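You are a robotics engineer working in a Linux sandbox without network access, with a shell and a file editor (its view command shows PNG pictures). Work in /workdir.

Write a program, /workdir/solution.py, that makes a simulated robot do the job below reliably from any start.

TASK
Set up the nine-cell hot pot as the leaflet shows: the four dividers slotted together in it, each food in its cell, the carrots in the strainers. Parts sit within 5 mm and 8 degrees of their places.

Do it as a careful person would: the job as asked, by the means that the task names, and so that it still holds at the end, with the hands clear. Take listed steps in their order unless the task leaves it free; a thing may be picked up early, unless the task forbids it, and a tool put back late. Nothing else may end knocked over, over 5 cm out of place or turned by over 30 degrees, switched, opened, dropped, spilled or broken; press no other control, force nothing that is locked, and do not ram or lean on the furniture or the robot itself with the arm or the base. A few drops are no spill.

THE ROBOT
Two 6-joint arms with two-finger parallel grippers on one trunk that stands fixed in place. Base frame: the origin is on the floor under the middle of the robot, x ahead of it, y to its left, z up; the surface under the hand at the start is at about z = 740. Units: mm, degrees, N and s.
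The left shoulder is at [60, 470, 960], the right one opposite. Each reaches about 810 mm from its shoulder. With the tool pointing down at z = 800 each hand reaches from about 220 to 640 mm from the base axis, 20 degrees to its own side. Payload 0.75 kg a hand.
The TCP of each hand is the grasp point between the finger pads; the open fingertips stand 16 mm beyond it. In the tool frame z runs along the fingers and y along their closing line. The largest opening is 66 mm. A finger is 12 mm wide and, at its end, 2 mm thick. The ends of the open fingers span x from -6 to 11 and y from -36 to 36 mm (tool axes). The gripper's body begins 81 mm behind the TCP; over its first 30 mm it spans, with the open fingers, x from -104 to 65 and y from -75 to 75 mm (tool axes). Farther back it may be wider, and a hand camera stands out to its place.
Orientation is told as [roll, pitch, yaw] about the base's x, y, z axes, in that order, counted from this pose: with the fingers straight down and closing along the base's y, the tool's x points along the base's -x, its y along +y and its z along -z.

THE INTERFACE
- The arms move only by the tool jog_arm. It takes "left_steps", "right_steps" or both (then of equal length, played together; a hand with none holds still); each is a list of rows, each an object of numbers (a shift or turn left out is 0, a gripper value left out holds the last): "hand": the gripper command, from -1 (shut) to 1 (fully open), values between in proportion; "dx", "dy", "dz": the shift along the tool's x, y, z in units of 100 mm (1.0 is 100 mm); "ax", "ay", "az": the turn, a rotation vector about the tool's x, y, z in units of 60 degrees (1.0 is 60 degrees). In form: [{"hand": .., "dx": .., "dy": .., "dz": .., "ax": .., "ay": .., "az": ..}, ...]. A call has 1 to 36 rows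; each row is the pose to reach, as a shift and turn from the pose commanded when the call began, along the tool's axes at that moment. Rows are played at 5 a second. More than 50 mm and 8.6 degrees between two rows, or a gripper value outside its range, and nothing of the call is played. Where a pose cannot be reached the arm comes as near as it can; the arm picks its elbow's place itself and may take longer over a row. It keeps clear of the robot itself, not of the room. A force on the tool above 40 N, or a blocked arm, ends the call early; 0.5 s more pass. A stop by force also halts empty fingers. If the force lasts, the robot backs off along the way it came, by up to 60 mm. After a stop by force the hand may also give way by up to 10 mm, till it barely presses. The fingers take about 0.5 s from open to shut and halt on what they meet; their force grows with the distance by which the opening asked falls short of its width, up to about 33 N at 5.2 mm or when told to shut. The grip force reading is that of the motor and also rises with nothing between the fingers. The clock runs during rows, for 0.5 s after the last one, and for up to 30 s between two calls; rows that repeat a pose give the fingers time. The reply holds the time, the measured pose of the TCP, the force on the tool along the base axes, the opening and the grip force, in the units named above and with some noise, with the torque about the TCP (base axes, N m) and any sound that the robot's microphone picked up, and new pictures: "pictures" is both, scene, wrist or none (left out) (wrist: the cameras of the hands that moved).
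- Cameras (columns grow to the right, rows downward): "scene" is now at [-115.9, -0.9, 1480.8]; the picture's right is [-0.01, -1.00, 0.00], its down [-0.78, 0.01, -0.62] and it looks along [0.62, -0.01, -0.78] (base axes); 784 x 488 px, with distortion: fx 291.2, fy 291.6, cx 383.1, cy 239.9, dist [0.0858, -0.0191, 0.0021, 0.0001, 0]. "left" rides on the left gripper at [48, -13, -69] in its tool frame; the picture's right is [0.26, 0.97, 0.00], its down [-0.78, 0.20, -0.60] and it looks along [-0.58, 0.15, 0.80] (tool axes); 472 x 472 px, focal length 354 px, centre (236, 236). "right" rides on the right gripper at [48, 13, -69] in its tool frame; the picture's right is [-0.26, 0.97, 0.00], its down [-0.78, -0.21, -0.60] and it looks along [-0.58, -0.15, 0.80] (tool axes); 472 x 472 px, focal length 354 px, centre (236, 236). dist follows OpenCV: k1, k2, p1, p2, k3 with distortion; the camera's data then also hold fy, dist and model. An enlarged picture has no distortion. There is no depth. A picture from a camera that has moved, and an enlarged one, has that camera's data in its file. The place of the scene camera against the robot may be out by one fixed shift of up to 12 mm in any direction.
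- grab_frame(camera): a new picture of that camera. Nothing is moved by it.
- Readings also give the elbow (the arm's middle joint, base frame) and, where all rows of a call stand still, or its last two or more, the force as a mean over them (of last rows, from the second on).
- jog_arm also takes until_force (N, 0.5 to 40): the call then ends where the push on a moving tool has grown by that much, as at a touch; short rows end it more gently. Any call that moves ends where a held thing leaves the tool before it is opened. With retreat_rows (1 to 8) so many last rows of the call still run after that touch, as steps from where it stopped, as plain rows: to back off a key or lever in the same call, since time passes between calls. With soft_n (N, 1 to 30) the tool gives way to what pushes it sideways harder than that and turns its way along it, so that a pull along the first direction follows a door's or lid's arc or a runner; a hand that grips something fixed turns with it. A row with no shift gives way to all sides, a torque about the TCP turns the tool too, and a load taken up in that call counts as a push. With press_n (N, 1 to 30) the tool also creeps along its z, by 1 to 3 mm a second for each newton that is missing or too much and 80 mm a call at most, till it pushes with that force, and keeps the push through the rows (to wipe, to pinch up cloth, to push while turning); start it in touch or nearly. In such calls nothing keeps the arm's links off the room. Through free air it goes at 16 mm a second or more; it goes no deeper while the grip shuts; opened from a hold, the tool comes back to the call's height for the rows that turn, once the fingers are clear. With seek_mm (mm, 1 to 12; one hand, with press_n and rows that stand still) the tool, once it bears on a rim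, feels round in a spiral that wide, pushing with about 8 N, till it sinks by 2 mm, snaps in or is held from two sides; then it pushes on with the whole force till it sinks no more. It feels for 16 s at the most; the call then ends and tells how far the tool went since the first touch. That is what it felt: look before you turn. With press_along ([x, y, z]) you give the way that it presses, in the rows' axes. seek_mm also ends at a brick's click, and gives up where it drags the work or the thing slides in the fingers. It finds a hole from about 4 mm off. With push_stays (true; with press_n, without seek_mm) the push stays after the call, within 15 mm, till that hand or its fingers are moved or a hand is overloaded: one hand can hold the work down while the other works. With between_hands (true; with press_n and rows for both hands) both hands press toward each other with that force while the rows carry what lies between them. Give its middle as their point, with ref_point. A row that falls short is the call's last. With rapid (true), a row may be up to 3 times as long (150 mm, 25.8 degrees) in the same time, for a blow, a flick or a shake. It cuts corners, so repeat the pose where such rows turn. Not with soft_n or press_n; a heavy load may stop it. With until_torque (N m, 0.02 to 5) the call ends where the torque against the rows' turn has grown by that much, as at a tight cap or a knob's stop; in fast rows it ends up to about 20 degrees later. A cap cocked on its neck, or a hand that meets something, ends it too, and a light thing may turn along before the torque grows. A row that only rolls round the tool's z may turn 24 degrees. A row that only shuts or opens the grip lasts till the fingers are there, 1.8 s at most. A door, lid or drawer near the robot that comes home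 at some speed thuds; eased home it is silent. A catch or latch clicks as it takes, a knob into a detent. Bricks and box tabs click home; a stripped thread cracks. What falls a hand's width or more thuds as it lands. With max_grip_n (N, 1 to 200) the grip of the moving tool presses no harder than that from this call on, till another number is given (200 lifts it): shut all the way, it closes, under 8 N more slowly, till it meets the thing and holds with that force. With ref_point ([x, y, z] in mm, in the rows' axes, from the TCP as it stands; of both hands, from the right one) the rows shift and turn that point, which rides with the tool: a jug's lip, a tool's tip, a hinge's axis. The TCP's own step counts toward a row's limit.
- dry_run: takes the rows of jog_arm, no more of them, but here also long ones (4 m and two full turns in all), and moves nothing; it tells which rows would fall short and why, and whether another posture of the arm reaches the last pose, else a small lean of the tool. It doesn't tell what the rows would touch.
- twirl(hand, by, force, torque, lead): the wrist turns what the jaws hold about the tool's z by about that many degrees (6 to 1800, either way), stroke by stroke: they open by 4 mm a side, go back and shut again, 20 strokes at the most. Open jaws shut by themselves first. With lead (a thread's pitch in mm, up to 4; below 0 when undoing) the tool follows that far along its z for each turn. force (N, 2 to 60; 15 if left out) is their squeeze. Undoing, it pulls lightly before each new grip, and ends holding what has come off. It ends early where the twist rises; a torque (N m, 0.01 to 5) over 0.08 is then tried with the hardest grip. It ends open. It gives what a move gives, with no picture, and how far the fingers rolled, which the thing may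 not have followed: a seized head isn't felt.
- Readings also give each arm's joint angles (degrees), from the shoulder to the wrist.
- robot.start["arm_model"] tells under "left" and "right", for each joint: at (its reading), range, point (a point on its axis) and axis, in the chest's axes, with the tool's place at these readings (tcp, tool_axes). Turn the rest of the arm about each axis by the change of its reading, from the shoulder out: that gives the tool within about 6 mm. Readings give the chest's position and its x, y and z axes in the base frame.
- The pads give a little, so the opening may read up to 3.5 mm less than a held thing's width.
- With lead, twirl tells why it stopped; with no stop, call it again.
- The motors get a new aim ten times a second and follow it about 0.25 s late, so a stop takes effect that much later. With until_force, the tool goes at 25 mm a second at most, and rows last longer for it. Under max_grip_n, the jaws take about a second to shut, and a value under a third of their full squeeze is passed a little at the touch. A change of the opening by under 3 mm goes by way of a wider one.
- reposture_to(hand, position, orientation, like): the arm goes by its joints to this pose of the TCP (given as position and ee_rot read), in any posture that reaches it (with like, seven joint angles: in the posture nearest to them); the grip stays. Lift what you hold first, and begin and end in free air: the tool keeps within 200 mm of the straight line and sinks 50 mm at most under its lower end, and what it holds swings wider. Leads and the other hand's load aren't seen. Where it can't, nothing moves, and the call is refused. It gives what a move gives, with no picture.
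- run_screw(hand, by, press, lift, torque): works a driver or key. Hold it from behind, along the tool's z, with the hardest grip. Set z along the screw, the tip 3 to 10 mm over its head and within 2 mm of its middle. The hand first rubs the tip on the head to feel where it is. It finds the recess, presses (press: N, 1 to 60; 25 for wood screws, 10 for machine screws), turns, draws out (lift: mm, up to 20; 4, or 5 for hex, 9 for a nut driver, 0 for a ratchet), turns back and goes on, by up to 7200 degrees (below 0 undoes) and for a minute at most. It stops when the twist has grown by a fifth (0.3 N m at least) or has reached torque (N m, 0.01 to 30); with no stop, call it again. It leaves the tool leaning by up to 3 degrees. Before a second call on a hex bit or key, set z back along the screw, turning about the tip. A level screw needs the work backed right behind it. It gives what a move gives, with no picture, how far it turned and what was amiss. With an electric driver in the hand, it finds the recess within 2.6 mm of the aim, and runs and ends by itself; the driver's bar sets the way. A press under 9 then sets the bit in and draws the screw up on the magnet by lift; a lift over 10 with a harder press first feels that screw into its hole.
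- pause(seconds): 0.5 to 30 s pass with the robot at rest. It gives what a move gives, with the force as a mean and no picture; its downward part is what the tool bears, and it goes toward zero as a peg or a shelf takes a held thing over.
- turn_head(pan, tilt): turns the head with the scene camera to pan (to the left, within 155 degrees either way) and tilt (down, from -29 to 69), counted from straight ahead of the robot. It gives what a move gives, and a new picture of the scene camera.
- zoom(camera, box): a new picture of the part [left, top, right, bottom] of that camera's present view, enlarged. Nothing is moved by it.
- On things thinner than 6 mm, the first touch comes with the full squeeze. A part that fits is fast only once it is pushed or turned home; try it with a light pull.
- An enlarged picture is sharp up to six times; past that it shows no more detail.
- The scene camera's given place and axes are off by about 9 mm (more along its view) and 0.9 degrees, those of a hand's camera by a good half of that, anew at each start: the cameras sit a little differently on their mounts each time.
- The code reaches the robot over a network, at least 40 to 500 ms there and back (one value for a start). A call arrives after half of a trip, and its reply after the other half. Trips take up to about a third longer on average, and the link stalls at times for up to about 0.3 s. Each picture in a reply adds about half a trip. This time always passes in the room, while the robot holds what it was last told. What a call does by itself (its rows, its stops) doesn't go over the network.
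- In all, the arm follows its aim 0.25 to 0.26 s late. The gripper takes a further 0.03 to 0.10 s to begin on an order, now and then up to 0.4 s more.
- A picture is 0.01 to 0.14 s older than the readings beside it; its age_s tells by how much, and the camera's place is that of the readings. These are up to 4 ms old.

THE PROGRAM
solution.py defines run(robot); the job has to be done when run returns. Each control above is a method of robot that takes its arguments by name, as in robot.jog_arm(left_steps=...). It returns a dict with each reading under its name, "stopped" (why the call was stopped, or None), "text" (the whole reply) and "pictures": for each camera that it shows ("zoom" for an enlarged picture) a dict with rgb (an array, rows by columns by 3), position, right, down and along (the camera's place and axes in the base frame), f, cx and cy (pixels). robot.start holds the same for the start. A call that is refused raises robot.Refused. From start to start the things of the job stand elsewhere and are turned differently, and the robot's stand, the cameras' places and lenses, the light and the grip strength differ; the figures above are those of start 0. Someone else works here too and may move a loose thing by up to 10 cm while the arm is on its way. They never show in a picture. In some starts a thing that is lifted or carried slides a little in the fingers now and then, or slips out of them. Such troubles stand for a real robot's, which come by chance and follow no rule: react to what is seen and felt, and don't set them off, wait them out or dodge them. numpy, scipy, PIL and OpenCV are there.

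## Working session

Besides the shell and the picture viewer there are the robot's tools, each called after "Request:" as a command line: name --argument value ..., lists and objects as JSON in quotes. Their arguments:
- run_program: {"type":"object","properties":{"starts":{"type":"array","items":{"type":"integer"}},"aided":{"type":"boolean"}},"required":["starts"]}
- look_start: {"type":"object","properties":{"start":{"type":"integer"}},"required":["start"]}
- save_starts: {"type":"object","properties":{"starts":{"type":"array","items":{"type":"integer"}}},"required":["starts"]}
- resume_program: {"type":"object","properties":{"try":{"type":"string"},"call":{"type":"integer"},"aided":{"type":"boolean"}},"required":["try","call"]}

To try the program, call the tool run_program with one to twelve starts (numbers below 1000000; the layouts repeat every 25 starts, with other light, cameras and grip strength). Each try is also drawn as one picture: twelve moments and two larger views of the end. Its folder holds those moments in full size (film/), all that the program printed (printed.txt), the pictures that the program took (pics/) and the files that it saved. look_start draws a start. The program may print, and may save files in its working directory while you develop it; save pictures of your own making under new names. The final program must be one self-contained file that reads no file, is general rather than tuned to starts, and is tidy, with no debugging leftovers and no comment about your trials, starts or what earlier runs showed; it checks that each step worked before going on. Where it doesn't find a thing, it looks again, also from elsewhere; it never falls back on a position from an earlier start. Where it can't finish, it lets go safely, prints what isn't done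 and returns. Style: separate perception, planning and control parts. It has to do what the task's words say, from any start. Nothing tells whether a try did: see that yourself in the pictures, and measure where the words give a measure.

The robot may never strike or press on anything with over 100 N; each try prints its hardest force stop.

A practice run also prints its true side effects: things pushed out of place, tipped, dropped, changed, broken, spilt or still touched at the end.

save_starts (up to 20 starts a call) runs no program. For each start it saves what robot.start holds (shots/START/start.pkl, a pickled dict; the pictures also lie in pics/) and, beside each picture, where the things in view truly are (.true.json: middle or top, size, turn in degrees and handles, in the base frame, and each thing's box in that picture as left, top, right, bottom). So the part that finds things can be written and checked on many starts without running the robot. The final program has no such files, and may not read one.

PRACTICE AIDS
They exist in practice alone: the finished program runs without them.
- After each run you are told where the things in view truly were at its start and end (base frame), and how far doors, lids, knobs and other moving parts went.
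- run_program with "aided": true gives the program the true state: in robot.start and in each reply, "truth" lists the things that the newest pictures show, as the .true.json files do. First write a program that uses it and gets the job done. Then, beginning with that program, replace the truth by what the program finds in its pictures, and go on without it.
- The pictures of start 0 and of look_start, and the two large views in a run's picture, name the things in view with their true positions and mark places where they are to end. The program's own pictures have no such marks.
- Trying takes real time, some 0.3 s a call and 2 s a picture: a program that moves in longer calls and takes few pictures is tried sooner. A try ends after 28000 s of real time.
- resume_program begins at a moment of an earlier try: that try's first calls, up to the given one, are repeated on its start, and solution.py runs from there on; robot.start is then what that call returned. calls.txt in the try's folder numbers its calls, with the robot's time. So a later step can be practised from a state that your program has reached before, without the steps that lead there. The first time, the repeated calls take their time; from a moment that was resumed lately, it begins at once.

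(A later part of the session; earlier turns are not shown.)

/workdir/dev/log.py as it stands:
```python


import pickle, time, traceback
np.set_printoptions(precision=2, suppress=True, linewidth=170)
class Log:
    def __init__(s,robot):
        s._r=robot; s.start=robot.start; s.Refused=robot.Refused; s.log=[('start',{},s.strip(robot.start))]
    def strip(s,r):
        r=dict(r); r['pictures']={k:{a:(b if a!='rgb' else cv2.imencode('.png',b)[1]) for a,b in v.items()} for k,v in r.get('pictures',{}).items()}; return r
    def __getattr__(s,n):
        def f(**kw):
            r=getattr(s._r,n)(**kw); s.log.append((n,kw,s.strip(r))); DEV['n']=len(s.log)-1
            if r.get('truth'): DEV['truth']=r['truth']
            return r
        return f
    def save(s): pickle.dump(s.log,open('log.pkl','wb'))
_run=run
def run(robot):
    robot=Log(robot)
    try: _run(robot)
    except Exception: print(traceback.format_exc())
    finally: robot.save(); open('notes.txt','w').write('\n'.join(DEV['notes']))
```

```bash
cd /workdir && cat build.py && cat src/a_geometry.py src/c_shapes.py src/d_parts.py
```

```text
import glob,sys,re
src=''.join(open(f).read() for f in sorted(glob.glob('/workdir/src/*.py')))
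if 'final' in sys.argv:
    src=re.sub(r'(?m)^ *for [^\n]*:\n( *)note\([^\n]*\n(?!\1)','',src)
    src=re.sub(r'(?m)^ *note\(.*\n','',src)
else:
    src+=open('/workdir/dev/note.py').read()+''.join(open(f).read() for f in sys.argv[1:])+open('/workdir/dev/log.py').read()
compile(src,'solution.py','exec'); open('/workdir/solution.py','w').write(src); print(len(src.splitlines()),'lines')
"""Sets up the nine-cell hot pot.

The arms cannot work upright where the pot stands, so the pot is drawn near, filled in the
leaflet's order (dividers, strainers, tofu and corn, the other foods) and slid back.
Lengths are in mm; poses are 4 x 4 matrices in the base frame.
"""
import collections
import contextlib
import functools
import itertools
import typing

import cv2
import numpy as np
from scipy import ndimage
from scipy.spatial.transform import Rotation

# ======================================================================================
# Geometry
# ======================================================================================

DEG = np.pi / 180
X, Y, Z = np.eye(3)
TOOL_DOWN = np.diag([-1.0, 1.0, -1.0])


def unit(v):
    v = np.asarray(v, float)
    return v / np.maximum(np.linalg.norm(v, axis=-1, keepdims=True), 1e-12)


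def wrap(angle, period=2 * np.pi):
    return (angle + period / 2) % period - period / 2


def turn(vector):
    """Rotation matrix of a rotation vector."""
    return cv2.Rodrigues(np.asarray(vector, float))[0]


def turn_vector(matrix):
    return Rotation.from_matrix(matrix[:3, :3]).as_rotvec()


def swing(a, b):
    """The shortest rotation that takes direction a to direction b."""
    axis = np.cross(a, b)
    return turn(unit(axis) * np.arctan2(np.linalg.norm(axis), np.dot(a, b)))


def pose(position=(0, 0, 0), rotation=np.eye(3)):
    result = np.eye(4)
    result[:3, :3], result[:3, 3] = rotation, position
    return result


def flat_pose(x, y, z, yaw=0.0):
    return pose((x, y, z), turn(Z * yaw))


def inverse(p):
    return pose(-p[:3, :3].T @ p[:3, 3], p[:3, :3].T)


def carry(p, points):
    """Points of a frame, told in the frame that its pose p is given in."""
    return np.asarray(points, float) @ p[:3, :3].T + p[:3, 3]


def shifted(p, shift):
    return pose(p[:3, 3] + shift, p[:3, :3])


def at_height(p, z):
    return shifted(p, Z * (z - p[2, 3]))


def nudged(p, twist):
    """The pose shifted (first three numbers) and turned (last three) along its own axes."""
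    return p @ pose(twist[:3], turn(twist[3:]))


def twist_between(a, b):
    step = inverse(a) @ b
    return np.r_[step[:3, 3], turn_vector(step)]


def gap(a, b):
    """Distance and angle between two poses."""
    twist = twist_between(a, b)
    return np.linalg.norm(twist[:3]), np.linalg.norm(twist[3:])


def yaw_of(p):
    return np.arctan2(p[1, 0], p[0, 0])


def tilt_of(p):
    return np.arccos(np.clip(p[2, 2], -1, 1))


def tool_pose(position, yaw, along=-Z):
    """A hand turned by yaw about the vertical, then leaned so that its fingers point along."""
    return pose(position, swing(-Z, unit(along)) @ turn(Z * yaw) @ TOOL_DOWN)


def tool_yaw(p):
    return yaw_of(swing(p[:3, 2], -Z) @ p[:3, :3] @ TOOL_DOWN)


class Chain:
    """Kinematics of one arm: waist, shoulder, elbow and a roll-pitch-roll wrist."""

    WRIST_TO_TOOL = np.array([[0.0, 0, 1], [0, 1, 0], [-1, 0, 0]])
    MASSES = (0.8, 0.7, 0.7)

    def __init__(self, model, chest):
        points = np.array(model["point"]) + chest
        self.shoulder = points[1]
        self.upper = np.linalg.norm(points[3] - points[1])
        self.fore = np.linalg.norm(points[5] - points[3])
        self.hand = np.linalg.norm(np.array(model["tcp"]) + chest - points[5])

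    def frames(self, q):
        """The tool's pose, and a point on each joint's axis with that axis."""
        rotation, place, points, axes = np.eye(3), self.shoulder, [], []
        for axis, angle, length in zip((Z, Y, Y, X, Y, X), q, (0, self.upper, self.fore, 0, 0, self.hand)):
            points.append(place)
            axes.append(rotation @ axis)
            rotation = rotation @ turn(axis * angle)
            place = place + rotation[:, 0] * length
        return pose(place, rotation @ self.WRIST_TO_TOOL), np.array(points), np.array(axes)

    def tool(self, q):
        return self.frames(q)[0]

    def to_wrist(self, tool):
        return tool[:3, 3] - tool[:3, 2] * self.hand - self.shoulder

    def joints(self, tool):
        wrist = self.to_wrist(tool)
        span = min(np.linalg.norm(wrist), self.upper + self.fore - 0.5)
        elbow = np.arccos(np.clip((span**2 - self.upper**2 - self.fore**2) / (2 * self.upper * self.fore), -1, 1))
        waist = np.arctan2(wrist[1], wrist[0])
        shoulder = -np.arctan2(wrist[2], np.hypot(*wrist[:2]))
        shoulder -= np.arctan2(self.fore * np.sin(elbow), self.upper + self.fore * np.cos(elbow))
        m = (turn(Z * waist) @ turn(Y * (shoulder + elbow))).T @ tool[:3, :3] @ self.WRIST_TO_TOOL.T
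        return np.array([waist, shoulder, elbow, np.arctan2(m[1, 0], -m[2, 0]),
                         np.arccos(np.clip(m[0, 0], -1, 1)), np.arctan2(m[0, 1], m[0, 2])])

    def slack(self, tool):
        """How much farther the arm could stretch."""
        return self.upper + self.fore - np.linalg.norm(self.to_wrist(tool))

    def reaches(self, tool, slack=12.0):
        q = self.joints(tool) / DEG
        return self.slack(tool) > slack and q[2] < 150 and abs(q[3]) < 100 and 12 < q[4] < 119 and abs(q[5]) < 166

    def loads(self, q, payload):
        """Rough torque of the arm's own weight and its payload (kg) about each joint (N m)."""
        tool, points, axes = self.frames(q)
        lumps = (points[2], points[3], (points[3] + tool[:3, 3]) / 2 - 15 * tool[:3, 0], tool[:3, 3])
        torques = np.zeros(6)
        for lump, mass, joints in zip(lumps, (*self.MASSES, payload), (2, 3, 6, 6)):
            moment = np.cross(lump - points[:joints], -Z * mass * 9.81e-3)
            torques[:joints] += np.sum(moment * axes[:joints], axis=1)
        return torques


# ======================================================================================
# Perception: shapes of the parts
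# ======================================================================================


class Shape:
    """What a camera sees of a part: edge pieces, outlines of convex bodies, and boxes that hide."""

    OUTLINE_PIECES = 28

    def __init__(self):
        self.ends = np.zeros((0, 2, 3))
        self.faces = np.zeros((0, 2, 3))
        self.radius = np.zeros(0)
        self.weight = np.zeros(0)
        self.bodies = []
        self.boxes = []

    def line(self, points, piece=15.0, weight=1.0, faces=((0, 0, 0), (0, 0, 0)), radius=0.0):
        """An edge; it shows if one of its faces is turned to the camera. A radius makes it a rod."""
        points = np.array(points, float)
            cuts = np.linspace(a, b, max(1, round(np.linalg.norm(b - a) / piece)) + 1)
            count = len(cuts) - 1
            for side in (radius, -radius) if radius else (0.0,):
                self.ends = np.concatenate([self.ends, np.stack([cuts[:-1], cuts[1:]], axis=1)])
                self.faces = np.concatenate([self.faces, np.tile(faces, (count, 1, 1))])
                self.radius = np.r_[self.radius, [side] * count]
                self.weight = np.r_[self.weight, [weight] * count]

    def ring(self, radius, z, count=20, weight=1.0, outside_only=False):
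        points = circle(radius / np.cos(np.pi / count) ** (2 / 3), z, count)
        for a, b in zip(points, np.roll(points, -1, axis=0)):
            out = unit((a + b) * (1, 1, 0)) * outside_only
            self.line([a, b], 100, weight, (out, out))

    def box(self, a, b):
        self.boxes.append((pose((np.array(a) + b) / 2), np.abs(np.array(b) - a) / 2))

    @staticmethod
    def joined(placed):
        """One shape made of (shape, pose) pairs."""
        whole = Shape()
        for shape, place in placed:
            whole.ends = np.concatenate([whole.ends, carry(place, shape.ends)])
            whole.faces = np.concatenate([whole.faces, shape.faces @ place[:3, :3].T])
            whole.radius = np.r_[whole.radius, shape.radius]
            whole.weight = np.r_[whole.weight, shape.weight]
            whole.bodies += [carry(place, body) for body in shape.bodies]
            whole.boxes += shape.boxes_at(place)
        return whole

    def boxes_at(self, place):
        return [(place @ centre, half) for centre, half in self.boxes]

    def seen_from(self, eye):
        """Ends and weights of the pieces that face an eye given in the part's frame."""
        middle = self.ends.mean(axis=1)
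        sight = unit(eye - middle)
        facing = np.einsum("nij,nj->ni", self.faces, sight).max(axis=1) >= 0
        aside = unit(np.cross(self.ends[:, 1] - self.ends[:, 0], sight)) * self.radius[:, None]
        outlines = [self.outline(body, eye) for body in self.bodies]
        return (np.concatenate([(self.ends + aside[:, None])[facing]] + outlines),
                np.r_[self.weight[facing], np.ones(len(outlines) * self.OUTLINE_PIECES)])

    def outline(self, body, eye):
        """Short, evenly spread pieces of the outline of a convex cloud of points."""
        local = (body - eye) @ swing(Z, unit(body.mean(axis=0) - eye))
        flat = local[:, :2] / local[:, 2:]
        order = cv2.convexHull(flat.astype(np.float32), returnPoints=False)[:, 0]
        order = np.r_[order, order[0]]
        marks = np.r_[0, np.cumsum(np.linalg.norm(np.diff(flat[order], axis=0), axis=1))]
        wanted = (np.arange(self.OUTLINE_PIECES)[:, None] + (0.15, 0.85)) * marks[-1] / self.OUTLINE_PIECES
        return np.stack([np.interp(wanted, marks, body[order, k]) for k in range(3)], axis=-1)


def circle(radius, z, count):
    angles = np.arange(count) * 2 * np.pi / count
    return np.stack([radius * np.cos(angles), radius * np.sin(angles), np.full(count, z)], axis=1)


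def rectangle(x, y, z):
    return np.array([(x, y, z), (-x, y, z), (-x, -y, z), (x, -y, z), (x, y, z)])


def rounded_square(half, corner, z, steps=3):
    points = []
    for quarter in range(4):
        angles = (quarter + np.linspace(0, 1, steps + 1)) * np.pi / 2
        centre = np.sign([np.cos(angles.mean()), np.sin(angles.mean())]) * (half - corner)
        points += [(centre[0] + corner * np.cos(a), centre[1] + corner * np.sin(a), z) for a in angles]
    return np.array(points + points[:1])


def turned_body(profile):
    """Points of a body of revolution from (radius, height) pairs."""
    return np.concatenate([circle(radius, z, 36) for radius, z in profile])


def rounded_block(low, high, edge):
    corners = np.array(list(itertools.product(*zip(np.add(low, edge), np.subtract(high, edge)))))
    ways = unit(np.array(list(itertools.product((0, 1, 2), repeat=3)))[1:])
    return (corners[:, None] + edge * np.sign(corners - corners.mean(axis=0))[:, None] * ways).reshape(-1, 3)


TABLE = 740.0
TRAY_HALF, TRAY_FLOOR, TRAY_RIM = 105.0, 3.5, 9.2
POT_FLOOR, POT_RIM, POT_WALL = 4.0, 64.0, 115.5
CELL = 76.0
DIVIDER_LENGTH, DIVIDER_HEIGHT = 225.0, 54.0
RACK_HALF, RACK_FLOOR, RACK_PITCH = np.array([85.0, 63.5]), 10.0, 35.0
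CUP_RADIUS, CUP_HEIGHT, CUP_FLOOR = 29.0, 40.0, 4.0
STRAINER_GRIP = np.array([28.5, 0.0, 85.0])
FINGER_TIP = np.array([2.8, 0.0, 16.0])
DIVIDERS = ("lower divider", "upper divider")
FOOD_SIZES = {"tofu": (34, 34), "soup": (40, 26), "carrot": (39, 24), "corn": (43, 25), "mushroom": (45, 24)}
ROUND_FOODS = ("carrot", "corn", "mushroom")


def pot_shape():
    """Origin under the middle; the handles and the guide ribs are on the walls at +y and -y."""
    shape = Shape()
    shape.line(rounded_square(119.0, 13.0, POT_RIM))
    shape.line(rounded_square(114.4, 10.0, POT_RIM + 0.35))
    for quarter in range(4):
        rotation = turn(Z * quarter * np.pi / 2)
        shape.box(rotation @ (115, -109, 3), rotation @ (116.5, 109, 63))
    for side in (-1, 1):
        shape.line([(-25, side * 139.1, 55.2), (25, side * 139.1, 55.2)], radius=3.8)
        for end in (-1, 1):
            shape.line([(end * 35, side * 120, 55.2), (end * 35, side * 129, 55.2)], radius=3.8)
            for rib in (-1, 1):
                inner, outer, lip = end * CELL / 2 + rib * np.array([1.9, 5.85, 4.3])
                for x in (inner, outer):
                    shape.line([(x, side * 106.1, 6), (x, side * 106.1, 48)], weight=0.6)
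                for x in (lip, outer):
                    shape.line([(x, side * 106.1, 55.2), (x, side * 113.5, 55.2)], weight=0.6)
                shape.box((inner, side * 106.1, 3), (outer, side * 114, 48))
    return shape


def divider_shape(slots_up):
    """Origin in the middle, x along the plate, z up."""
    long, high = DIVIDER_LENGTH / 2, DIVIDER_HEIGHT / 2
    slot = np.array([(6, high), (2, high - 7), (2, -0.6), (-2, -0.6), (-2, high - 7), (-6, high)])
    end = np.array([(long - 5, -high), (long, 5 - high), (long, high - 5), (long - 5, high)])
    border = np.concatenate([end, slot + (CELL / 2, 0), slot - (CELL / 2, 0), -end])
    holes = [circle(4.35, 0, 6)[:, :2] + (x, 0) for x in (-87, -65, -12, 12, 65, 87)]
    shape = Shape()
    for face in (-1, 1):
        for loop in [border] + holes:
            points = np.insert(loop, 1, face, axis=1)
            for a, b in zip(points, np.roll(points, -1, axis=0)):
                if loop is border:
                    shape.line([a, b], 14, faces=(face * Y, unit(np.cross(Y, b - a))))
                else:
                    shape.line([a, b], weight=0.3, faces=(face * Y, face * Y))
    shape.box((2.5 - long, -0.4, 1.5 - high), (long - 2.5, 0.4, high - 1.5))
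    return Shape.joined([(shape, pose(rotation=turn(X * np.pi * (not slots_up))))])


def strainer_shape():
    """Origin under the middle of the cup, x toward the handle."""
    shape = Shape()
    grip = np.array([6.0, 7.0, 15.0])
    shape.bodies = [turned_body([(CUP_RADIUS - 0.5, 1), (CUP_RADIUS, CUP_HEIGHT)]),
                    rounded_block(STRAINER_GRIP - grip, STRAINER_GRIP + grip, 3.3)]
    shape.ring(CUP_RADIUS - 0.3, CUP_HEIGHT, 24, 0.6)
    for out, side in itertools.product((-1, 1), repeat=2):
        stem = [(STRAINER_GRIP[0] + 1.4 * out, 5 * side, z) for z in (42, 68)]
        shape.line(stem, 7, 0.7, (out * X, side * Y))
    for k in range(24):
        rotation = turn(Z * k * np.pi / 12)
        hole = (circle(3.6, CUP_RADIUS, 6)[:, ::-1] + Z * (26.2 if k % 2 else 13.2)) @ rotation.T
        shape.line(np.r_[hole, hole[:1]], weight=0.25, faces=(rotation @ (1, 0, -0.25),) * 2)
    shape.box(STRAINER_GRIP - grip + 2.5, STRAINER_GRIP + grip - 2.5)
    for k in range(10):
        wall = flat_pose(0, 0, 0, k * np.pi / 5) @ pose((26.2, 0, 21))
        shape.boxes.append((wall, np.array([0.4, 8.5, 17.5])))
    return shape


def food_shape(kind):
    """Origin under the middle."""
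    shape = Shape()
    if kind == "tofu":
        shape.bodies = [rounded_block((-17, -17, 0), (17, 17, 33.8), 2.5)]
        shape.line(rectangle(16.3, 16.3, 33.1), 8, 0.3)
    elif kind == "soup":
        shape.bodies = [rounded_block((-20, -20, 0), (20, 20, 25.8), 3.5)]
        shape.line(rectangle(19, 19, 24.8), 9, 0.3)
    elif kind == "carrot":
        shape.bodies = [turned_body([(18.5, 0), (19.5, 1), (19.5, 22.8), (18.5, 23.8)])]
        shape.ring(19.1, 23.5, 16, 0.4)
    elif kind == "corn":
        shape.bodies = [turned_body([(19.2, 0.4), (21.6, 4.4), (21.6, 21.2), (19.2, 24.8)])]
        shape.ring(13.0, 24.8, 16, 0.7)
    else:
        shape.bodies = [turned_body([(21.5, 1.4), (22.7, 7.4), (21.3, 14.4), (14.3, 20.4), (5, 24)])]
        for k in range(6):
            shape.line(np.array([(3, 0, 23.9), (10.5, 0, 22.6)]) @ turn(Z * (k + 0.5) * np.pi / 3).T, 4, 0.8, radius=0.72)
    shape.box((-13, -13, 2), (13, 13, 15 if kind == "mushroom" else FOOD_SIZES[kind][1] - 2.5))
    return shape


def edge_shape(points):
    shape = Shape()
    shape.line(points)
    return shape


def finger_corners(side, opening, back):
    """Corners of a finger's section, back mm behind its tip."""
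    return np.array([(x, side * (opening / 2 + y), FINGER_TIP[2] - back)
                     for x in (-1.7 - 0.353 * back, 8.1 + 0.206 * back)
                     for y in (0.0985 * back, 2.1 + 0.433 * back)])


def fingers_shape(opening):
    """The fingers' outline as their own camera sees it, in the tool's frame."""
    shape = Shape()
    for side in (-1, 1):
        tip = finger_corners(side, opening, 0)
        shape.line([tip[0] + X, tip[2] - X], 2.4)
        shape.line([tip[0], finger_corners(side, opening, 40)[0]], 4)
        shape.line([tip[3], finger_corners(side, opening, 25)[3]], 3)
    return shape


def hand_pieces(opening):
    """The convex pieces of a hand in the tool's frame, each as its 2 x 2 x 2 corners."""
    def section(side, back, half_width, inner, outer):
        return [[(FINGER_TIP[0] + x, side * (opening / 2 + y), FINGER_TIP[2] - back) for y in (inner, outer)]
                for x in (-half_width, half_width)]

    pieces = []
    for side in (-1, 1):
        tip, knuckle, root = section(side, 0, 5, 0, 2), section(side, 63, 24, 5, 29.5), section(side, 92, 29, 5, 29.5)
        pieces += [[tip, knuckle], [knuckle, root]]
    for spans in (((-35, 35), (-75, 75), (-111, -74)), ((35, 66), (-27, 27), (-100, -64)),
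                  ((-104, -35), (-27, 27), (-145, -81)), ((-35, 35), (-38, 38), (-235, -111))):
        pieces.append(np.reshape(list(itertools.product(*spans)), (2, 2, 2, 3)))
    return np.array(pieces, float)


SHAPES = {"pot": pot_shape(), "strainer": strainer_shape(),
          "tray": edge_shape(rounded_square(TRAY_HALF, 13, TRAY_RIM)),
          "rack": edge_shape(rectangle(*RACK_HALF, RACK_FLOOR - 0.9)),
          "lower divider": divider_shape(True), "upper divider": divider_shape(False),
          **{kind: food_shape(kind) for kind in FOOD_SIZES}}
```

```bash
cd /workdir && cat src/e_fit.py src/f_find.py src/g_calibration.py src/h_world.py
```

```text
# ======================================================================================
# Perception: fitting shapes to pictures
# ======================================================================================


def hidden(points, eye, boxes):
    """Which points lie behind one of the (pose, half sizes) boxes, seen from the eye."""
    rays = points.reshape(-1, 3) - eye
    length, rays = np.linalg.norm(rays, axis=1), unit(rays)
    result = np.zeros(len(rays), bool)
    for place, half in boxes:
        to_box = place[:3, 3] - eye
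        near = np.flatnonzero(to_box @ to_box - (rays @ to_box) ** 2 < half @ half)
        middle, local = to_box @ place[:3, :3], rays[near] @ place[:3, :3] + 1e-9
        a, b = (middle - half) / local, (middle + half) / local
        enter = np.maximum(np.minimum(a, b).max(axis=1), 0.0)
        result[near] |= np.minimum(np.maximum(a, b).min(axis=1), length[near]) > enter + 0.5
    return result.reshape(points.shape[:-1])


class View:
    """A picture, the pose of its camera (right, down, along) and the pixels that the robot hides."""

    CHANNELS = np.array([[0.33, 0.34, 0.33], [1.0, -1.0, 0.0], [0.0, 1.0, -1.0]], np.float32)

    def __init__(self, picture):
        self.rgb = np.ascontiguousarray(picture["rgb"], np.uint8)
        self.channels = cv2.GaussianBlur(self.rgb.astype(np.float32) @ self.CHANNELS.T, (0, 0), 0.6)
        axes = np.stack([picture["right"], picture["down"], picture["along"]], axis=1)
        self.told = pose(picture["position"], Rotation.from_matrix(axes).as_matrix())
        self.pose, self.reading = self.told, None
        self.focal, self.centre = picture["f"], np.array([picture["cx"], picture["cy"]]) - 0.5
        self.size = np.array(self.rgb.shape[1::-1])
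        self.blocked = np.zeros(self.rgb.shape[:2], np.uint8)

    @property
    def eye(self):
        return self.pose[:3, 3]

    def depth(self, points):
        return (points - self.eye) @ self.pose[:3, 2]

    def project(self, points):
        local = (points - self.eye) @ self.pose[:3, :3]
        return self.centre + self.focal * local[..., :2] / np.maximum(local[..., 2:], 3.0)

    def on_level(self, pixels, z):
        """Where the rays through the pixels meet the height z."""
        flat = (np.asarray(pixels, float) - self.centre) / self.focal
        rays = flat @ self.pose[:3, :2].T + self.pose[:3, 2]
        return self.eye + rays * (z - self.eye[2]) / np.minimum(rays[..., 2:], -1e-3)

    def outline(self, points):
        return cv2.convexHull(np.clip(np.round(self.project(points)), -9000, 9000).astype(np.int32))

    def block(self, points, margin):
        hull = self.outline(points)
        cv2.fillConvexPoly(self.blocked, hull, 1)
        cv2.polylines(self.blocked, [hull], True, 1, max(1, int(2 * margin)))

    def shows(self, pixels):
        inside = np.all((pixels > 2) & (pixels < self.size - 3), axis=-1)
        index = np.clip(np.round(pixels), 0, self.size - 1).astype(int)
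        return inside & (self.blocked[index[..., 1], index[..., 0]] == 0)

    def sample(self, pixels, image=None):
        """The channels (or another image of this view) at pixels of any array shape."""
        image = self.channels if image is None else image
        grid = np.asarray(pixels, np.float32).reshape(len(pixels), -1, 2)
        values = cv2.remap(image, grid, None, cv2.INTER_LINEAR, borderMode=cv2.BORDER_REPLICATE)
        return values.reshape(pixels.shape[:-1] + image.shape[2:])


class Probe:
    """The picture's edges found across each visible piece of a shape at a guessed pose."""

    CANDIDATES = 10
    HALF_CONTRAST = 2.5
    STEP = 0.5

    def __init__(self, view, shape, place, spread, boxes):
        self.view = view
        ends, weight = shape.seen_from(carry(inverse(place), view.eye))
        world = carry(place, ends)
        along = np.linspace(0.1, 0.9, 7)[:, None]
        points = world[:, :1] + along * (world[:, 1:] - world[:, :1])
        pixels = view.project(points)
        length = np.linalg.norm(pixels[:, -1] - pixels[:, 0], axis=1)
        keep = view.shows(pixels).all(axis=1) & (view.depth(points).min(axis=1) > 20) & (length > 1.5)
        keep[keep] = ~hidden(points[keep, ::3], view.eye, list(boxes) + shape.boxes_at(place)).any(axis=1)
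        self.ends, pixels = ends[keep], pixels[keep]
        self.weight = weight[keep] * np.clip(length[keep] / 8, 0.3, 1)
        self.middle = view.project(world[keep].mean(axis=1))
        tangent = unit(pixels[:, -1] - pixels[:, 0])
        self.normal = np.stack([-tangent[:, 1], tangent[:, 0]], axis=1)
        self.blur = np.hypot(0.7, 0.3 * view.focal / view.depth(points[keep, 3]))
        self.slope = (self.offsets(np.array([nudged(place, 1e-3 * column) for column in spread.T])) / 1e-3).T
        self.reach = np.minimum(3 * np.linalg.norm(self.slope, axis=1) + 3 * self.blur + 1, 130)
        if len(self.ends):
            self.search(pixels)

    def search(self, pixels):
        count = max(int(self.reach.max() / self.STEP) + 3, self.CANDIDATES)
        steps = np.arange(-count, count + 1) * self.STEP
        across = pixels[:, None] + steps[None, :, None, None] * self.normal[:, None, None]
        profile = self.view.sample(across).mean(axis=2)
        rise = np.linalg.norm(np.gradient(profile, self.STEP, axis=1), axis=2)
        before, after = np.roll(rise, 1, axis=1), np.roll(rise, -1, axis=1)
        valid = (rise > before) & (rise >= after) & self.view.shows(across[:, :, 3])
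        valid &= np.abs(steps) <= self.reach[:, None]
        crest = np.maximum(rise - 0.7 * ndimage.grey_opening(rise, size=(1, 13)) - 0.4, 0)
        strength = valid * crest / (crest + self.HALF_CONTRAST)
        nearness = 1 - 0.3 * (steps / self.reach[:, None]) ** 2
        best = np.argsort(-strength * nearness, axis=1)[:, :self.CANDIDATES]
        exact = steps + self.STEP * 0.5 * (before - after) / np.minimum(before - 2 * rise + after, -1e-6)
        self.found = np.take_along_axis(np.where(valid, exact, 0), best, axis=1).astype(np.float32)
        self.strength = np.take_along_axis(strength, best, axis=1).astype(np.float32)

    def offsets(self, places):
        """How far across its search line each piece lies, for each of many poses."""
        world = self.ends.reshape(-1, 3) @ places[:, :3, :3].transpose(0, 2, 1) + places[:, None, :3, 3]
        pixels = self.view.project(world).reshape(len(places), -1, 2, 2)
        start, run = pixels[:, :, 0] - self.middle, pixels[:, :, 1] - pixels[:, :, 0]
        crossing = self.normal[:, 0] * run[..., 1] - self.normal[:, 1] * run[..., 0]
        return (start[..., 0] * run[..., 1] - start[..., 1] * run[..., 0]) / np.minimum(crossing, -0.3)

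    def match(self, places, slack):
        """For each pose and piece: the way to the best edge, its support and the tolerance used."""
        tolerance = np.hypot(self.blur, slack * self.reach).astype(np.float32)
        misses = self.found - self.offsets(places).astype(np.float32)[..., None]
        support = self.strength / (1 + 0.25 * (misses / tolerance[:, None]) ** 2) ** 2
        best = support.argmax(axis=2)[..., None]
        return (np.take_along_axis(misses, best, axis=2)[..., 0],
                np.take_along_axis(support, best, axis=2)[..., 0] * self.weight, tolerance)


class Fit:
    """A fitted pose; information is about twists along its own axes, from the pictures alone."""

    def __init__(self, place, support=0.0, amount=0.0, information=np.zeros((6, 6)), state=np.zeros(1)):
        self.pose, self.support, self.amount = place, support, amount
        self.information, self.state = information, state
        self.quality = support / max(amount, 1e-6)
        self.score = support - 0.25 * amount - 0.2 * state @ state

    def good(self, quality=0.42, support=6.0):
        return self.quality > quality and self.support > support


def spread_of(shift, degrees):
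    """Standard deviations of a twist as the columns of a matrix; a zero holds that direction."""
    sizes = np.r_[np.broadcast_to(shift, 3), np.broadcast_to(degrees, 3) * DEG]
    return np.diag(sizes)[:, sizes > 0]


def spread_about(pivot, place, spread):
    """A spread along the axes of the pose pivot, told along the axes of place."""
    seen = inverse(place) @ pivot
    rotation = seen[:3, :3]
    return np.block([[rotation, np.cross(np.eye(3), seen[:3, 3]) @ rotation], [0 * rotation, rotation]]) @ spread


class Fitter:
    """Finds the pose near a guess at which a shape's edges lie on edges of the views."""

    def __init__(self, views, shape, guess, spread, boxes=()):
        self.views, self.shape, self.guess, self.spread, self.boxes = views, shape, guess, spread, boxes
        self.random = np.random.default_rng(0)

    def poses(self, states):
        twists = states @ self.spread.T
        steps = np.tile(np.eye(4), (len(states), 1, 1))
        steps[:, :3, :3], steps[:, :3, 3] = Rotation.from_rotvec(twists[:, 3:]).as_matrix(), twists[:, :3]
        return self.guess @ steps

    def descend(self, state, scale, count, slacks):
        """Lets many starts around a state slide onto the nearest edges; best first."""
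        place = self.poses(state[None])[0]
        probes = [Probe(view, self.shape, place, self.spread * scale, self.boxes) for view in self.views]
        probes = [probe for probe in probes if len(probe.ends)]
        if not probes:
            return [Fit(place, state=state)]
        slope = np.concatenate([probe.slope for probe in probes]) / scale
        states = state + scale * self.random.normal(size=(count, len(state))) * np.linspace(0, 1.4, count)[:, None] ** 0.5
        for slack in slacks:
            places = self.poses(states)
            matches = [probe.match(places, slack) for probe in probes]
            miss, support, tolerance = (np.concatenate(part, axis=-1) for part in zip(*matches))
            weighted = (support / tolerance**2)[:, None] * slope.T
            stiffness = weighted @ slope
            pull = weighted @ miss[..., None] - states[..., None]
            states = states + np.linalg.solve(stiffness + np.eye(len(state)), pull)[..., 0]
        amount = sum(probe.weight.sum() for probe in probes)
        unmix, total, places = np.linalg.pinv(self.spread), support.sum(axis=1), self.poses(states)
        fits = []
        for k in np.argsort(0.2 * np.sum(states**2, axis=1) - total):
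            if all(np.abs(slope @ (states[k] - fit.state)).max() > 2.5 for fit in fits):
                fits.append(Fit(places[k], total[k], amount, unmix.T @ stiffness[k] @ unmix, states[k]))
            if len(fits) == 4:
                break
        return fits

    def polish(self, state):
        return self.descend(state, 0.01, 1, (0.2, 0, 0, 0))[0]

    def best(self, effort=1):
        state = np.zeros(self.spread.shape[1])
        slacks = (0.15, 0.15, 0.1, 0.07, 0.05, 0.03, 0.02, 0.01)
        fits = self.descend(state, 1.0, 40 * effort, slacks)
        for scale, kept in ((0.6, 4), (0.35, 3), (0.12, 2))[0 if effort > 1 else 1:]:
            found = [fit for start in fits[:kept] for fit in self.descend(start.state, scale, 12 * effort, slacks)[:2]]
            fits = sorted((self.polish(fit.state) for fit in found), key=lambda fit: -fit.score)
        return self.polish(fits[0].state)


def fit_shape(views, shape, guess, spread, boxes=(), effort=1):
    return Fitter(views, shape, guess, spread, boxes).best(effort)


# ======================================================================================
# Perception: first guesses from colour and outline
# ======================================================================================

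WORK_AREA = np.array([[160.0, -420.0], [820.0, 500.0]])


def starred(grey, pixels_per_mm):
    """The dark pixels around thin bright lines: in the shade a mushroom shows only by its star."""
    thin, wide = (cv2.getStructuringElement(cv2.MORPH_ELLIPSE, (int(mm * pixels_per_mm) | 1,) * 2) for mm in (5, 23))
    ground = cv2.morphologyEx(grey, cv2.MORPH_OPEN, thin)
    return (cv2.dilate(np.uint8(grey > 1.5 * ground), wide) > 0) & (ground < 90)


def colour_mask(view, kind):
    """The pixels that have the colour of a food or of a strainer's grip, judged against the green table."""
    rgb = cv2.GaussianBlur(view.rgb.astype(np.float32), (0, 0), 1.0) + 1
    red, green, blue = np.moveaxis(rgb, 2, 0)
    table = (red < 0.72 * green) & (blue < 1.04 * green) & (blue > 0.78 * green)
    if table.mean() > 0.05:
        red, green, blue = np.moveaxis(rgb * (80, 145, 134) / np.median(rgb[table], axis=0), 2, 0)
    red, blue = red / green, blue / green
    mask = {"strainer": (blue > 1.6) & (red < 0.6) & (blue * green > 115),
            "carrot": (red > 1.2) & (blue < 0.96),
            "soup": (red > 1.15) & (blue > 0.96) & (red + blue > 2.45),
            "corn": (red > 0.8) & (red < 1.2) & (blue < 0.8),
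            "tofu": (red > 0.7) & (red < 1.1) & (blue > 0.82) & (blue < 1.08) & (green > 125),
            "mushroom": (red > 0.76) & (red < 1.3) & (blue > 0.9) & (blue < 1.4) & (green < 115)}[kind]
    if kind == "mushroom":
        mask |= starred(green, view.focal / (view.eye[2] - TABLE))
    return (mask & (view.blocked == 0)).astype(np.float32)


class TopView:
    """The work area as if seen from straight above, true for whatever lies at one height."""

    STEP = 2.0

    def __init__(self, view, level):
        xs, ys = (np.arange(low, high, self.STEP) for low, high in WORK_AREA.T)
        self.points = np.stack(np.meshgrid(xs, ys, [level], indexing="ij"), axis=-1)[:, :, 0]
        self.view, self.pixels = view, view.project(self.points)
        self.shown = view.shows(self.pixels)

    def peaks(self, score, apart, count):
        tops = np.argwhere((score == ndimage.maximum_filter(score, int(apart / self.STEP) * 2 + 1)) & (score > 0))
        return [tuple(top) for top in tops[np.argsort(-score[tuple(tops.T)])[:count]]]

    def blobs(self, mask, radius, count):
        """Middles of the patches of a mask that have about this radius, clearest first."""
        flat = self.view.sample(self.pixels, mask) * self.shown
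        inner, outer = (cv2.GaussianBlur(flat, (0, 0), share * radius / self.STEP) for share in (0.65, 1.4))
        return [self.points[top] for top in self.peaks(inner - outer - 0.07, radius, count)]

    def outlines(self, lines, yaws, count):
        """(x, y, yaw) at which lines along a part's x and y lie best on edges, clearest first."""
        slopes = np.stack(np.gradient(self.view.sample(self.pixels), axis=(0, 1)), axis=-1)
        reach = int(np.linalg.norm(lines, axis=-1).max() / self.STEP) + 2
        best, best_yaw = np.zeros(self.shown.shape), np.zeros(self.shown.shape)
        for yaw in yaws:
            axes = turn(Z * yaw)[:2, :2].astype(np.float32)
            rises = [np.linalg.norm(slopes @ axis, axis=2) * self.shown for axis in axes.T]
            score = 0
            for k in (0, 1):
                stencil = np.zeros((2 * reach + 1,) * 2, np.float32)
                for line in lines[lines[:, 0, k] == lines[:, 1, k]]:
                    cv2.line(stencil, *np.round(line @ axes.T / self.STEP + reach).astype(int)[:, ::-1].tolist(), 1)
                edge = np.maximum(rises[k] - 2 * rises[1 - k], 0)
                edge = cv2.blur(cv2.dilate(edge / (edge + 4), np.ones((3, 3))), (3, 3))
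                score = score + cv2.filter2D(edge, -1, stencil, borderType=cv2.BORDER_CONSTANT)
            best_yaw[score > best] = yaw
            best = np.maximum(best, score)
        return [(*self.points[top][:2], best_yaw[top]) for top in self.peaks(best, 14, count)]


def sides_of(x, y):
    corners = rectangle(x, y, 0)[:, :2]
    return np.stack([corners[:-1], corners[1:]], axis=1)


def coloured_share(view, kind, place, boxes):
    """How much of what should show of a part's coloured body has its colour."""
    body = carry(place, SHAPES[kind].bodies[-1])
    points = body * 0.85 + body.mean(axis=0) * 0.15
    pixels = view.project(points[~hidden(points, view.eye, boxes)])
    pixels = pixels[view.shows(pixels)]
    return view.sample(pixels, colour_mask(view, kind)).mean() if len(pixels) else 0.0


# ======================================================================================
# Perception: where the cameras and the hands truly are
# ======================================================================================

SCENE_CAMERA_SPREAD = spread_of((7, 7, 13), 0.65)


def find_mount(view, reading, opening):
    """The pose of a hand's camera in the tool's frame, from how it sees its fingers."""
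    view.pose = inverse(reading) @ view.told
    spread = spread_about(view.pose, np.eye(4), spread_of((3.5, 3.5, 8), 0.3))
    fit = fit_shape([view], fingers_shape(opening), np.eye(4), spread, effort=6)
    return inverse(fit.pose) @ view.pose, fit


def levelling(camera, seen):
    """The likeliest error of the camera's pose, given that the thing seen stands flat on the table."""
    def flaws(state):
        place = nudged(camera, SCENE_CAMERA_SPREAD @ state) @ inverse(camera) @ seen
        return np.array([place[2, 3] - TABLE, place[0, 2], place[1, 2]])

    state = np.zeros(6)
    for _ in range(3):
        slope = np.array([flaws(state + 1e-3 * step) - flaws(state) for step in np.eye(6)]).T / 1e-3
        state = state - np.linalg.pinv(slope) @ flaws(state)
    return nudged(np.eye(4), SCENE_CAMERA_SPREAD @ state)


class Calibration:
    """Maps an arm's readings to its true pose: joint offsets, and small twists at base and tool."""

    SPREAD = np.repeat([2.2 * DEG, 9, 3, 0.6 * DEG, 0.4, 0.3 * DEG], [6, 2, 1, 3, 3, 3])
    LOCAL = spread_of(0.7, 0.25) ** 2
    PIVOT = np.array([400.0, 0.0, 800.0])

    def __init__(self, chain):
        self.chain = chain
        self.values, self.sightings = np.zeros(18), []
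        self.leftover, self.leftover_at = np.zeros(6), np.eye(4)
        self.prior = np.diag(self.SPREAD**-2) + self.near_readings()
        self.covariance = np.linalg.inv(self.prior)

    def near_readings(self):
        """What is known of the joint offsets beforehand: together they shift the fingertips by millimetres only."""
        side = np.sign(self.chain.shoulder[1])
        usual = [tool_pose((x, side * y, 850), 0) for x, y in ((300, 0), (300, 300), (450, 100), (550, 300))]
        shifts = np.concatenate([self.slope(place)[:3] for place in usual]) * (np.arange(18) < 6) / 7
        return shifts.T @ shifts

    def ends(self):
        base = pose(self.PIVOT + self.values[6:9], turn(self.values[9:12])) @ pose(-self.PIVOT)
        return base, nudged(np.eye(4), self.values[12:])

    def modelled(self, reading):
        base, tool = self.ends()
        return base @ self.chain.tool(self.chain.joints(reading) + self.values[:6]) @ tool

    def local(self, place):
        """What the model missed at the newest sighting; it fades with the distance from there."""
        distance, angle = gap(place, self.leftover_at)
        return self.leftover * np.exp(-(distance / 130) ** 2 - (angle / (35 * DEG)) ** 2)

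    def true_pose(self, reading):
        place = self.modelled(reading)
        return nudged(place, self.local(place))

    def reading_for(self, place):
        base, tool = self.ends()
        bare = inverse(base) @ nudged(place, -self.local(place)) @ inverse(tool)
        return self.chain.tool(self.chain.joints(bare) - self.values[:6])

    def slope(self, reading):
        tool, points, axes = self.chain.frames(self.chain.joints(reading) + self.values[:6])
        shifts = np.r_[np.cross(axes, tool[:3, 3] - points), np.eye(3), np.cross(np.eye(3), tool[:3, 3] - self.PIVOT)]
        turns = np.r_[axes, np.zeros((3, 3)), np.eye(3)]
        return np.r_[np.c_[shifts @ tool[:3, :3], turns @ tool[:3, :3]], np.eye(6)].T

    def spread(self, reading):
        slope = self.slope(reading)
        return np.linalg.cholesky(slope @ self.covariance @ slope.T + 2 * self.LOCAL)

    def solve(self):
        for rounds in range(4):
            stiffness, pull = self.prior.copy(), -self.prior @ self.values
            for reading, seen, noise in self.sightings:
                miss, slope = twist_between(self.modelled(reading), seen), self.slope(reading)
                weight = np.linalg.inv(noise + self.LOCAL)
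                weight /= 1 + (rounds > 0) * miss @ weight @ miss / 20
                stiffness += slope.T @ weight @ slope
                pull += slope.T @ weight @ miss
            self.covariance = np.linalg.inv(stiffness)
            self.values += self.covariance @ pull

    def learn(self, reading, seen, information):
        noise = np.linalg.inv(information + np.linalg.inv(spread_of(30, 20) ** 2))
        self.sightings.append((reading, seen, noise))
        self.solve()
        self.leftover_at = self.modelled(reading)
        self.leftover = self.LOCAL @ np.linalg.solve(self.LOCAL + noise, twist_between(self.leftover_at, seen))


# ======================================================================================
# Perception: what is known of the table
# ======================================================================================


class Thing:
    """A part with its pose (None while it is lost), and the arm that holds it."""

    def __init__(self, kind):
        self.kind, self.pose, self.holder, self.last_seen = kind, None, None, None

    @property
    def shape(self):
        return SHAPES[self.kind]

    @property
    def position(self):
        return self.pose[:3, 3]

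    def lose(self):
        self.last_seen, self.pose = self.position, None

    def covers(self, point, half):
        return self.pose is not None and np.all(np.abs(carry(inverse(self.pose), point)[:2]) < half)

    def corners(self, place=None):
        """Corners of the box around it, at its own pose or at another."""
        points = np.concatenate([self.shape.ends.reshape(-1, 3)] + self.shape.bodies)
        box = list(itertools.product(*zip(points.min(axis=0), points.max(axis=0))))
        return carry(self.pose if place is None else place, box)


class World:
    def __init__(self, kinds):
        self.pot, self.tray, self.rack = Thing("pot"), Thing("tray"), Thing("rack")
        self.parts = [Thing(kind) for kind in kinds]

    def standing(self, without=()):
        """The things that have been found and are in no hand."""
        return [thing for thing in [self.pot, self.tray, self.rack] + self.parts
                if thing.pose is not None and thing.holder is None and thing not in without]

    def lost(self):
        return [part for part in self.parts if part.pose is None]

    def with_contents(self, thing):
        """The thing, and what stands in it."""
        half = {"pot": POT_WALL, "tray": TRAY_HALF, "rack": RACK_HALF}.get(thing.kind, 0)
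        return [thing] + [part for part in self.standing() if part in self.parts and thing.covers(part.position, half)]

    def is_taken(self, place, kind):
        """Whether a part stands there already that leaves no room for one of this kind."""
        rivals = FOOD_SIZES if kind in FOOD_SIZES else DIVIDERS if kind in DIVIDERS else (kind,)
        return any(np.linalg.norm(part.position[:2] - place[:2, 3]) < 20 for part in self.standing() if part.kind in rivals)

    def move(self, thing, place):
        step = place @ inverse(thing.pose)
        for moved in self.with_contents(thing):
            moved.pose = step @ moved.pose

    def boxes(self, without=()):
        return [box for thing in self.standing(without) for box in thing.shape.boxes_at(thing.pose)]

    def floor(self, point, kind):
        """The height on which a part of this kind stands at that point."""
        for thing in self.standing():
            if thing.kind == "strainer" and kind in FOOD_SIZES and thing.covers(point, 15):
                return thing.position[2] + CUP_FLOOR
        for thing, half, height in ((self.pot, POT_WALL, POT_FLOOR), (self.tray, TRAY_HALF, TRAY_FLOOR),
                                    (self.rack, RACK_HALF, RACK_FLOOR)):
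            if thing.covers(point, half):
                return TABLE + height
        return TABLE


def shape_of(things, frame):
    """The things as one shape in the given frame."""
    return Shape.joined([(thing.shape, inverse(frame) @ thing.pose) for thing in things])


def rack_slots(rack):
    return [rack @ pose((0, (1.5 - k) * RACK_PITCH, RACK_FLOOR + DIVIDER_HEIGHT / 2)) for k in range(4)]
```

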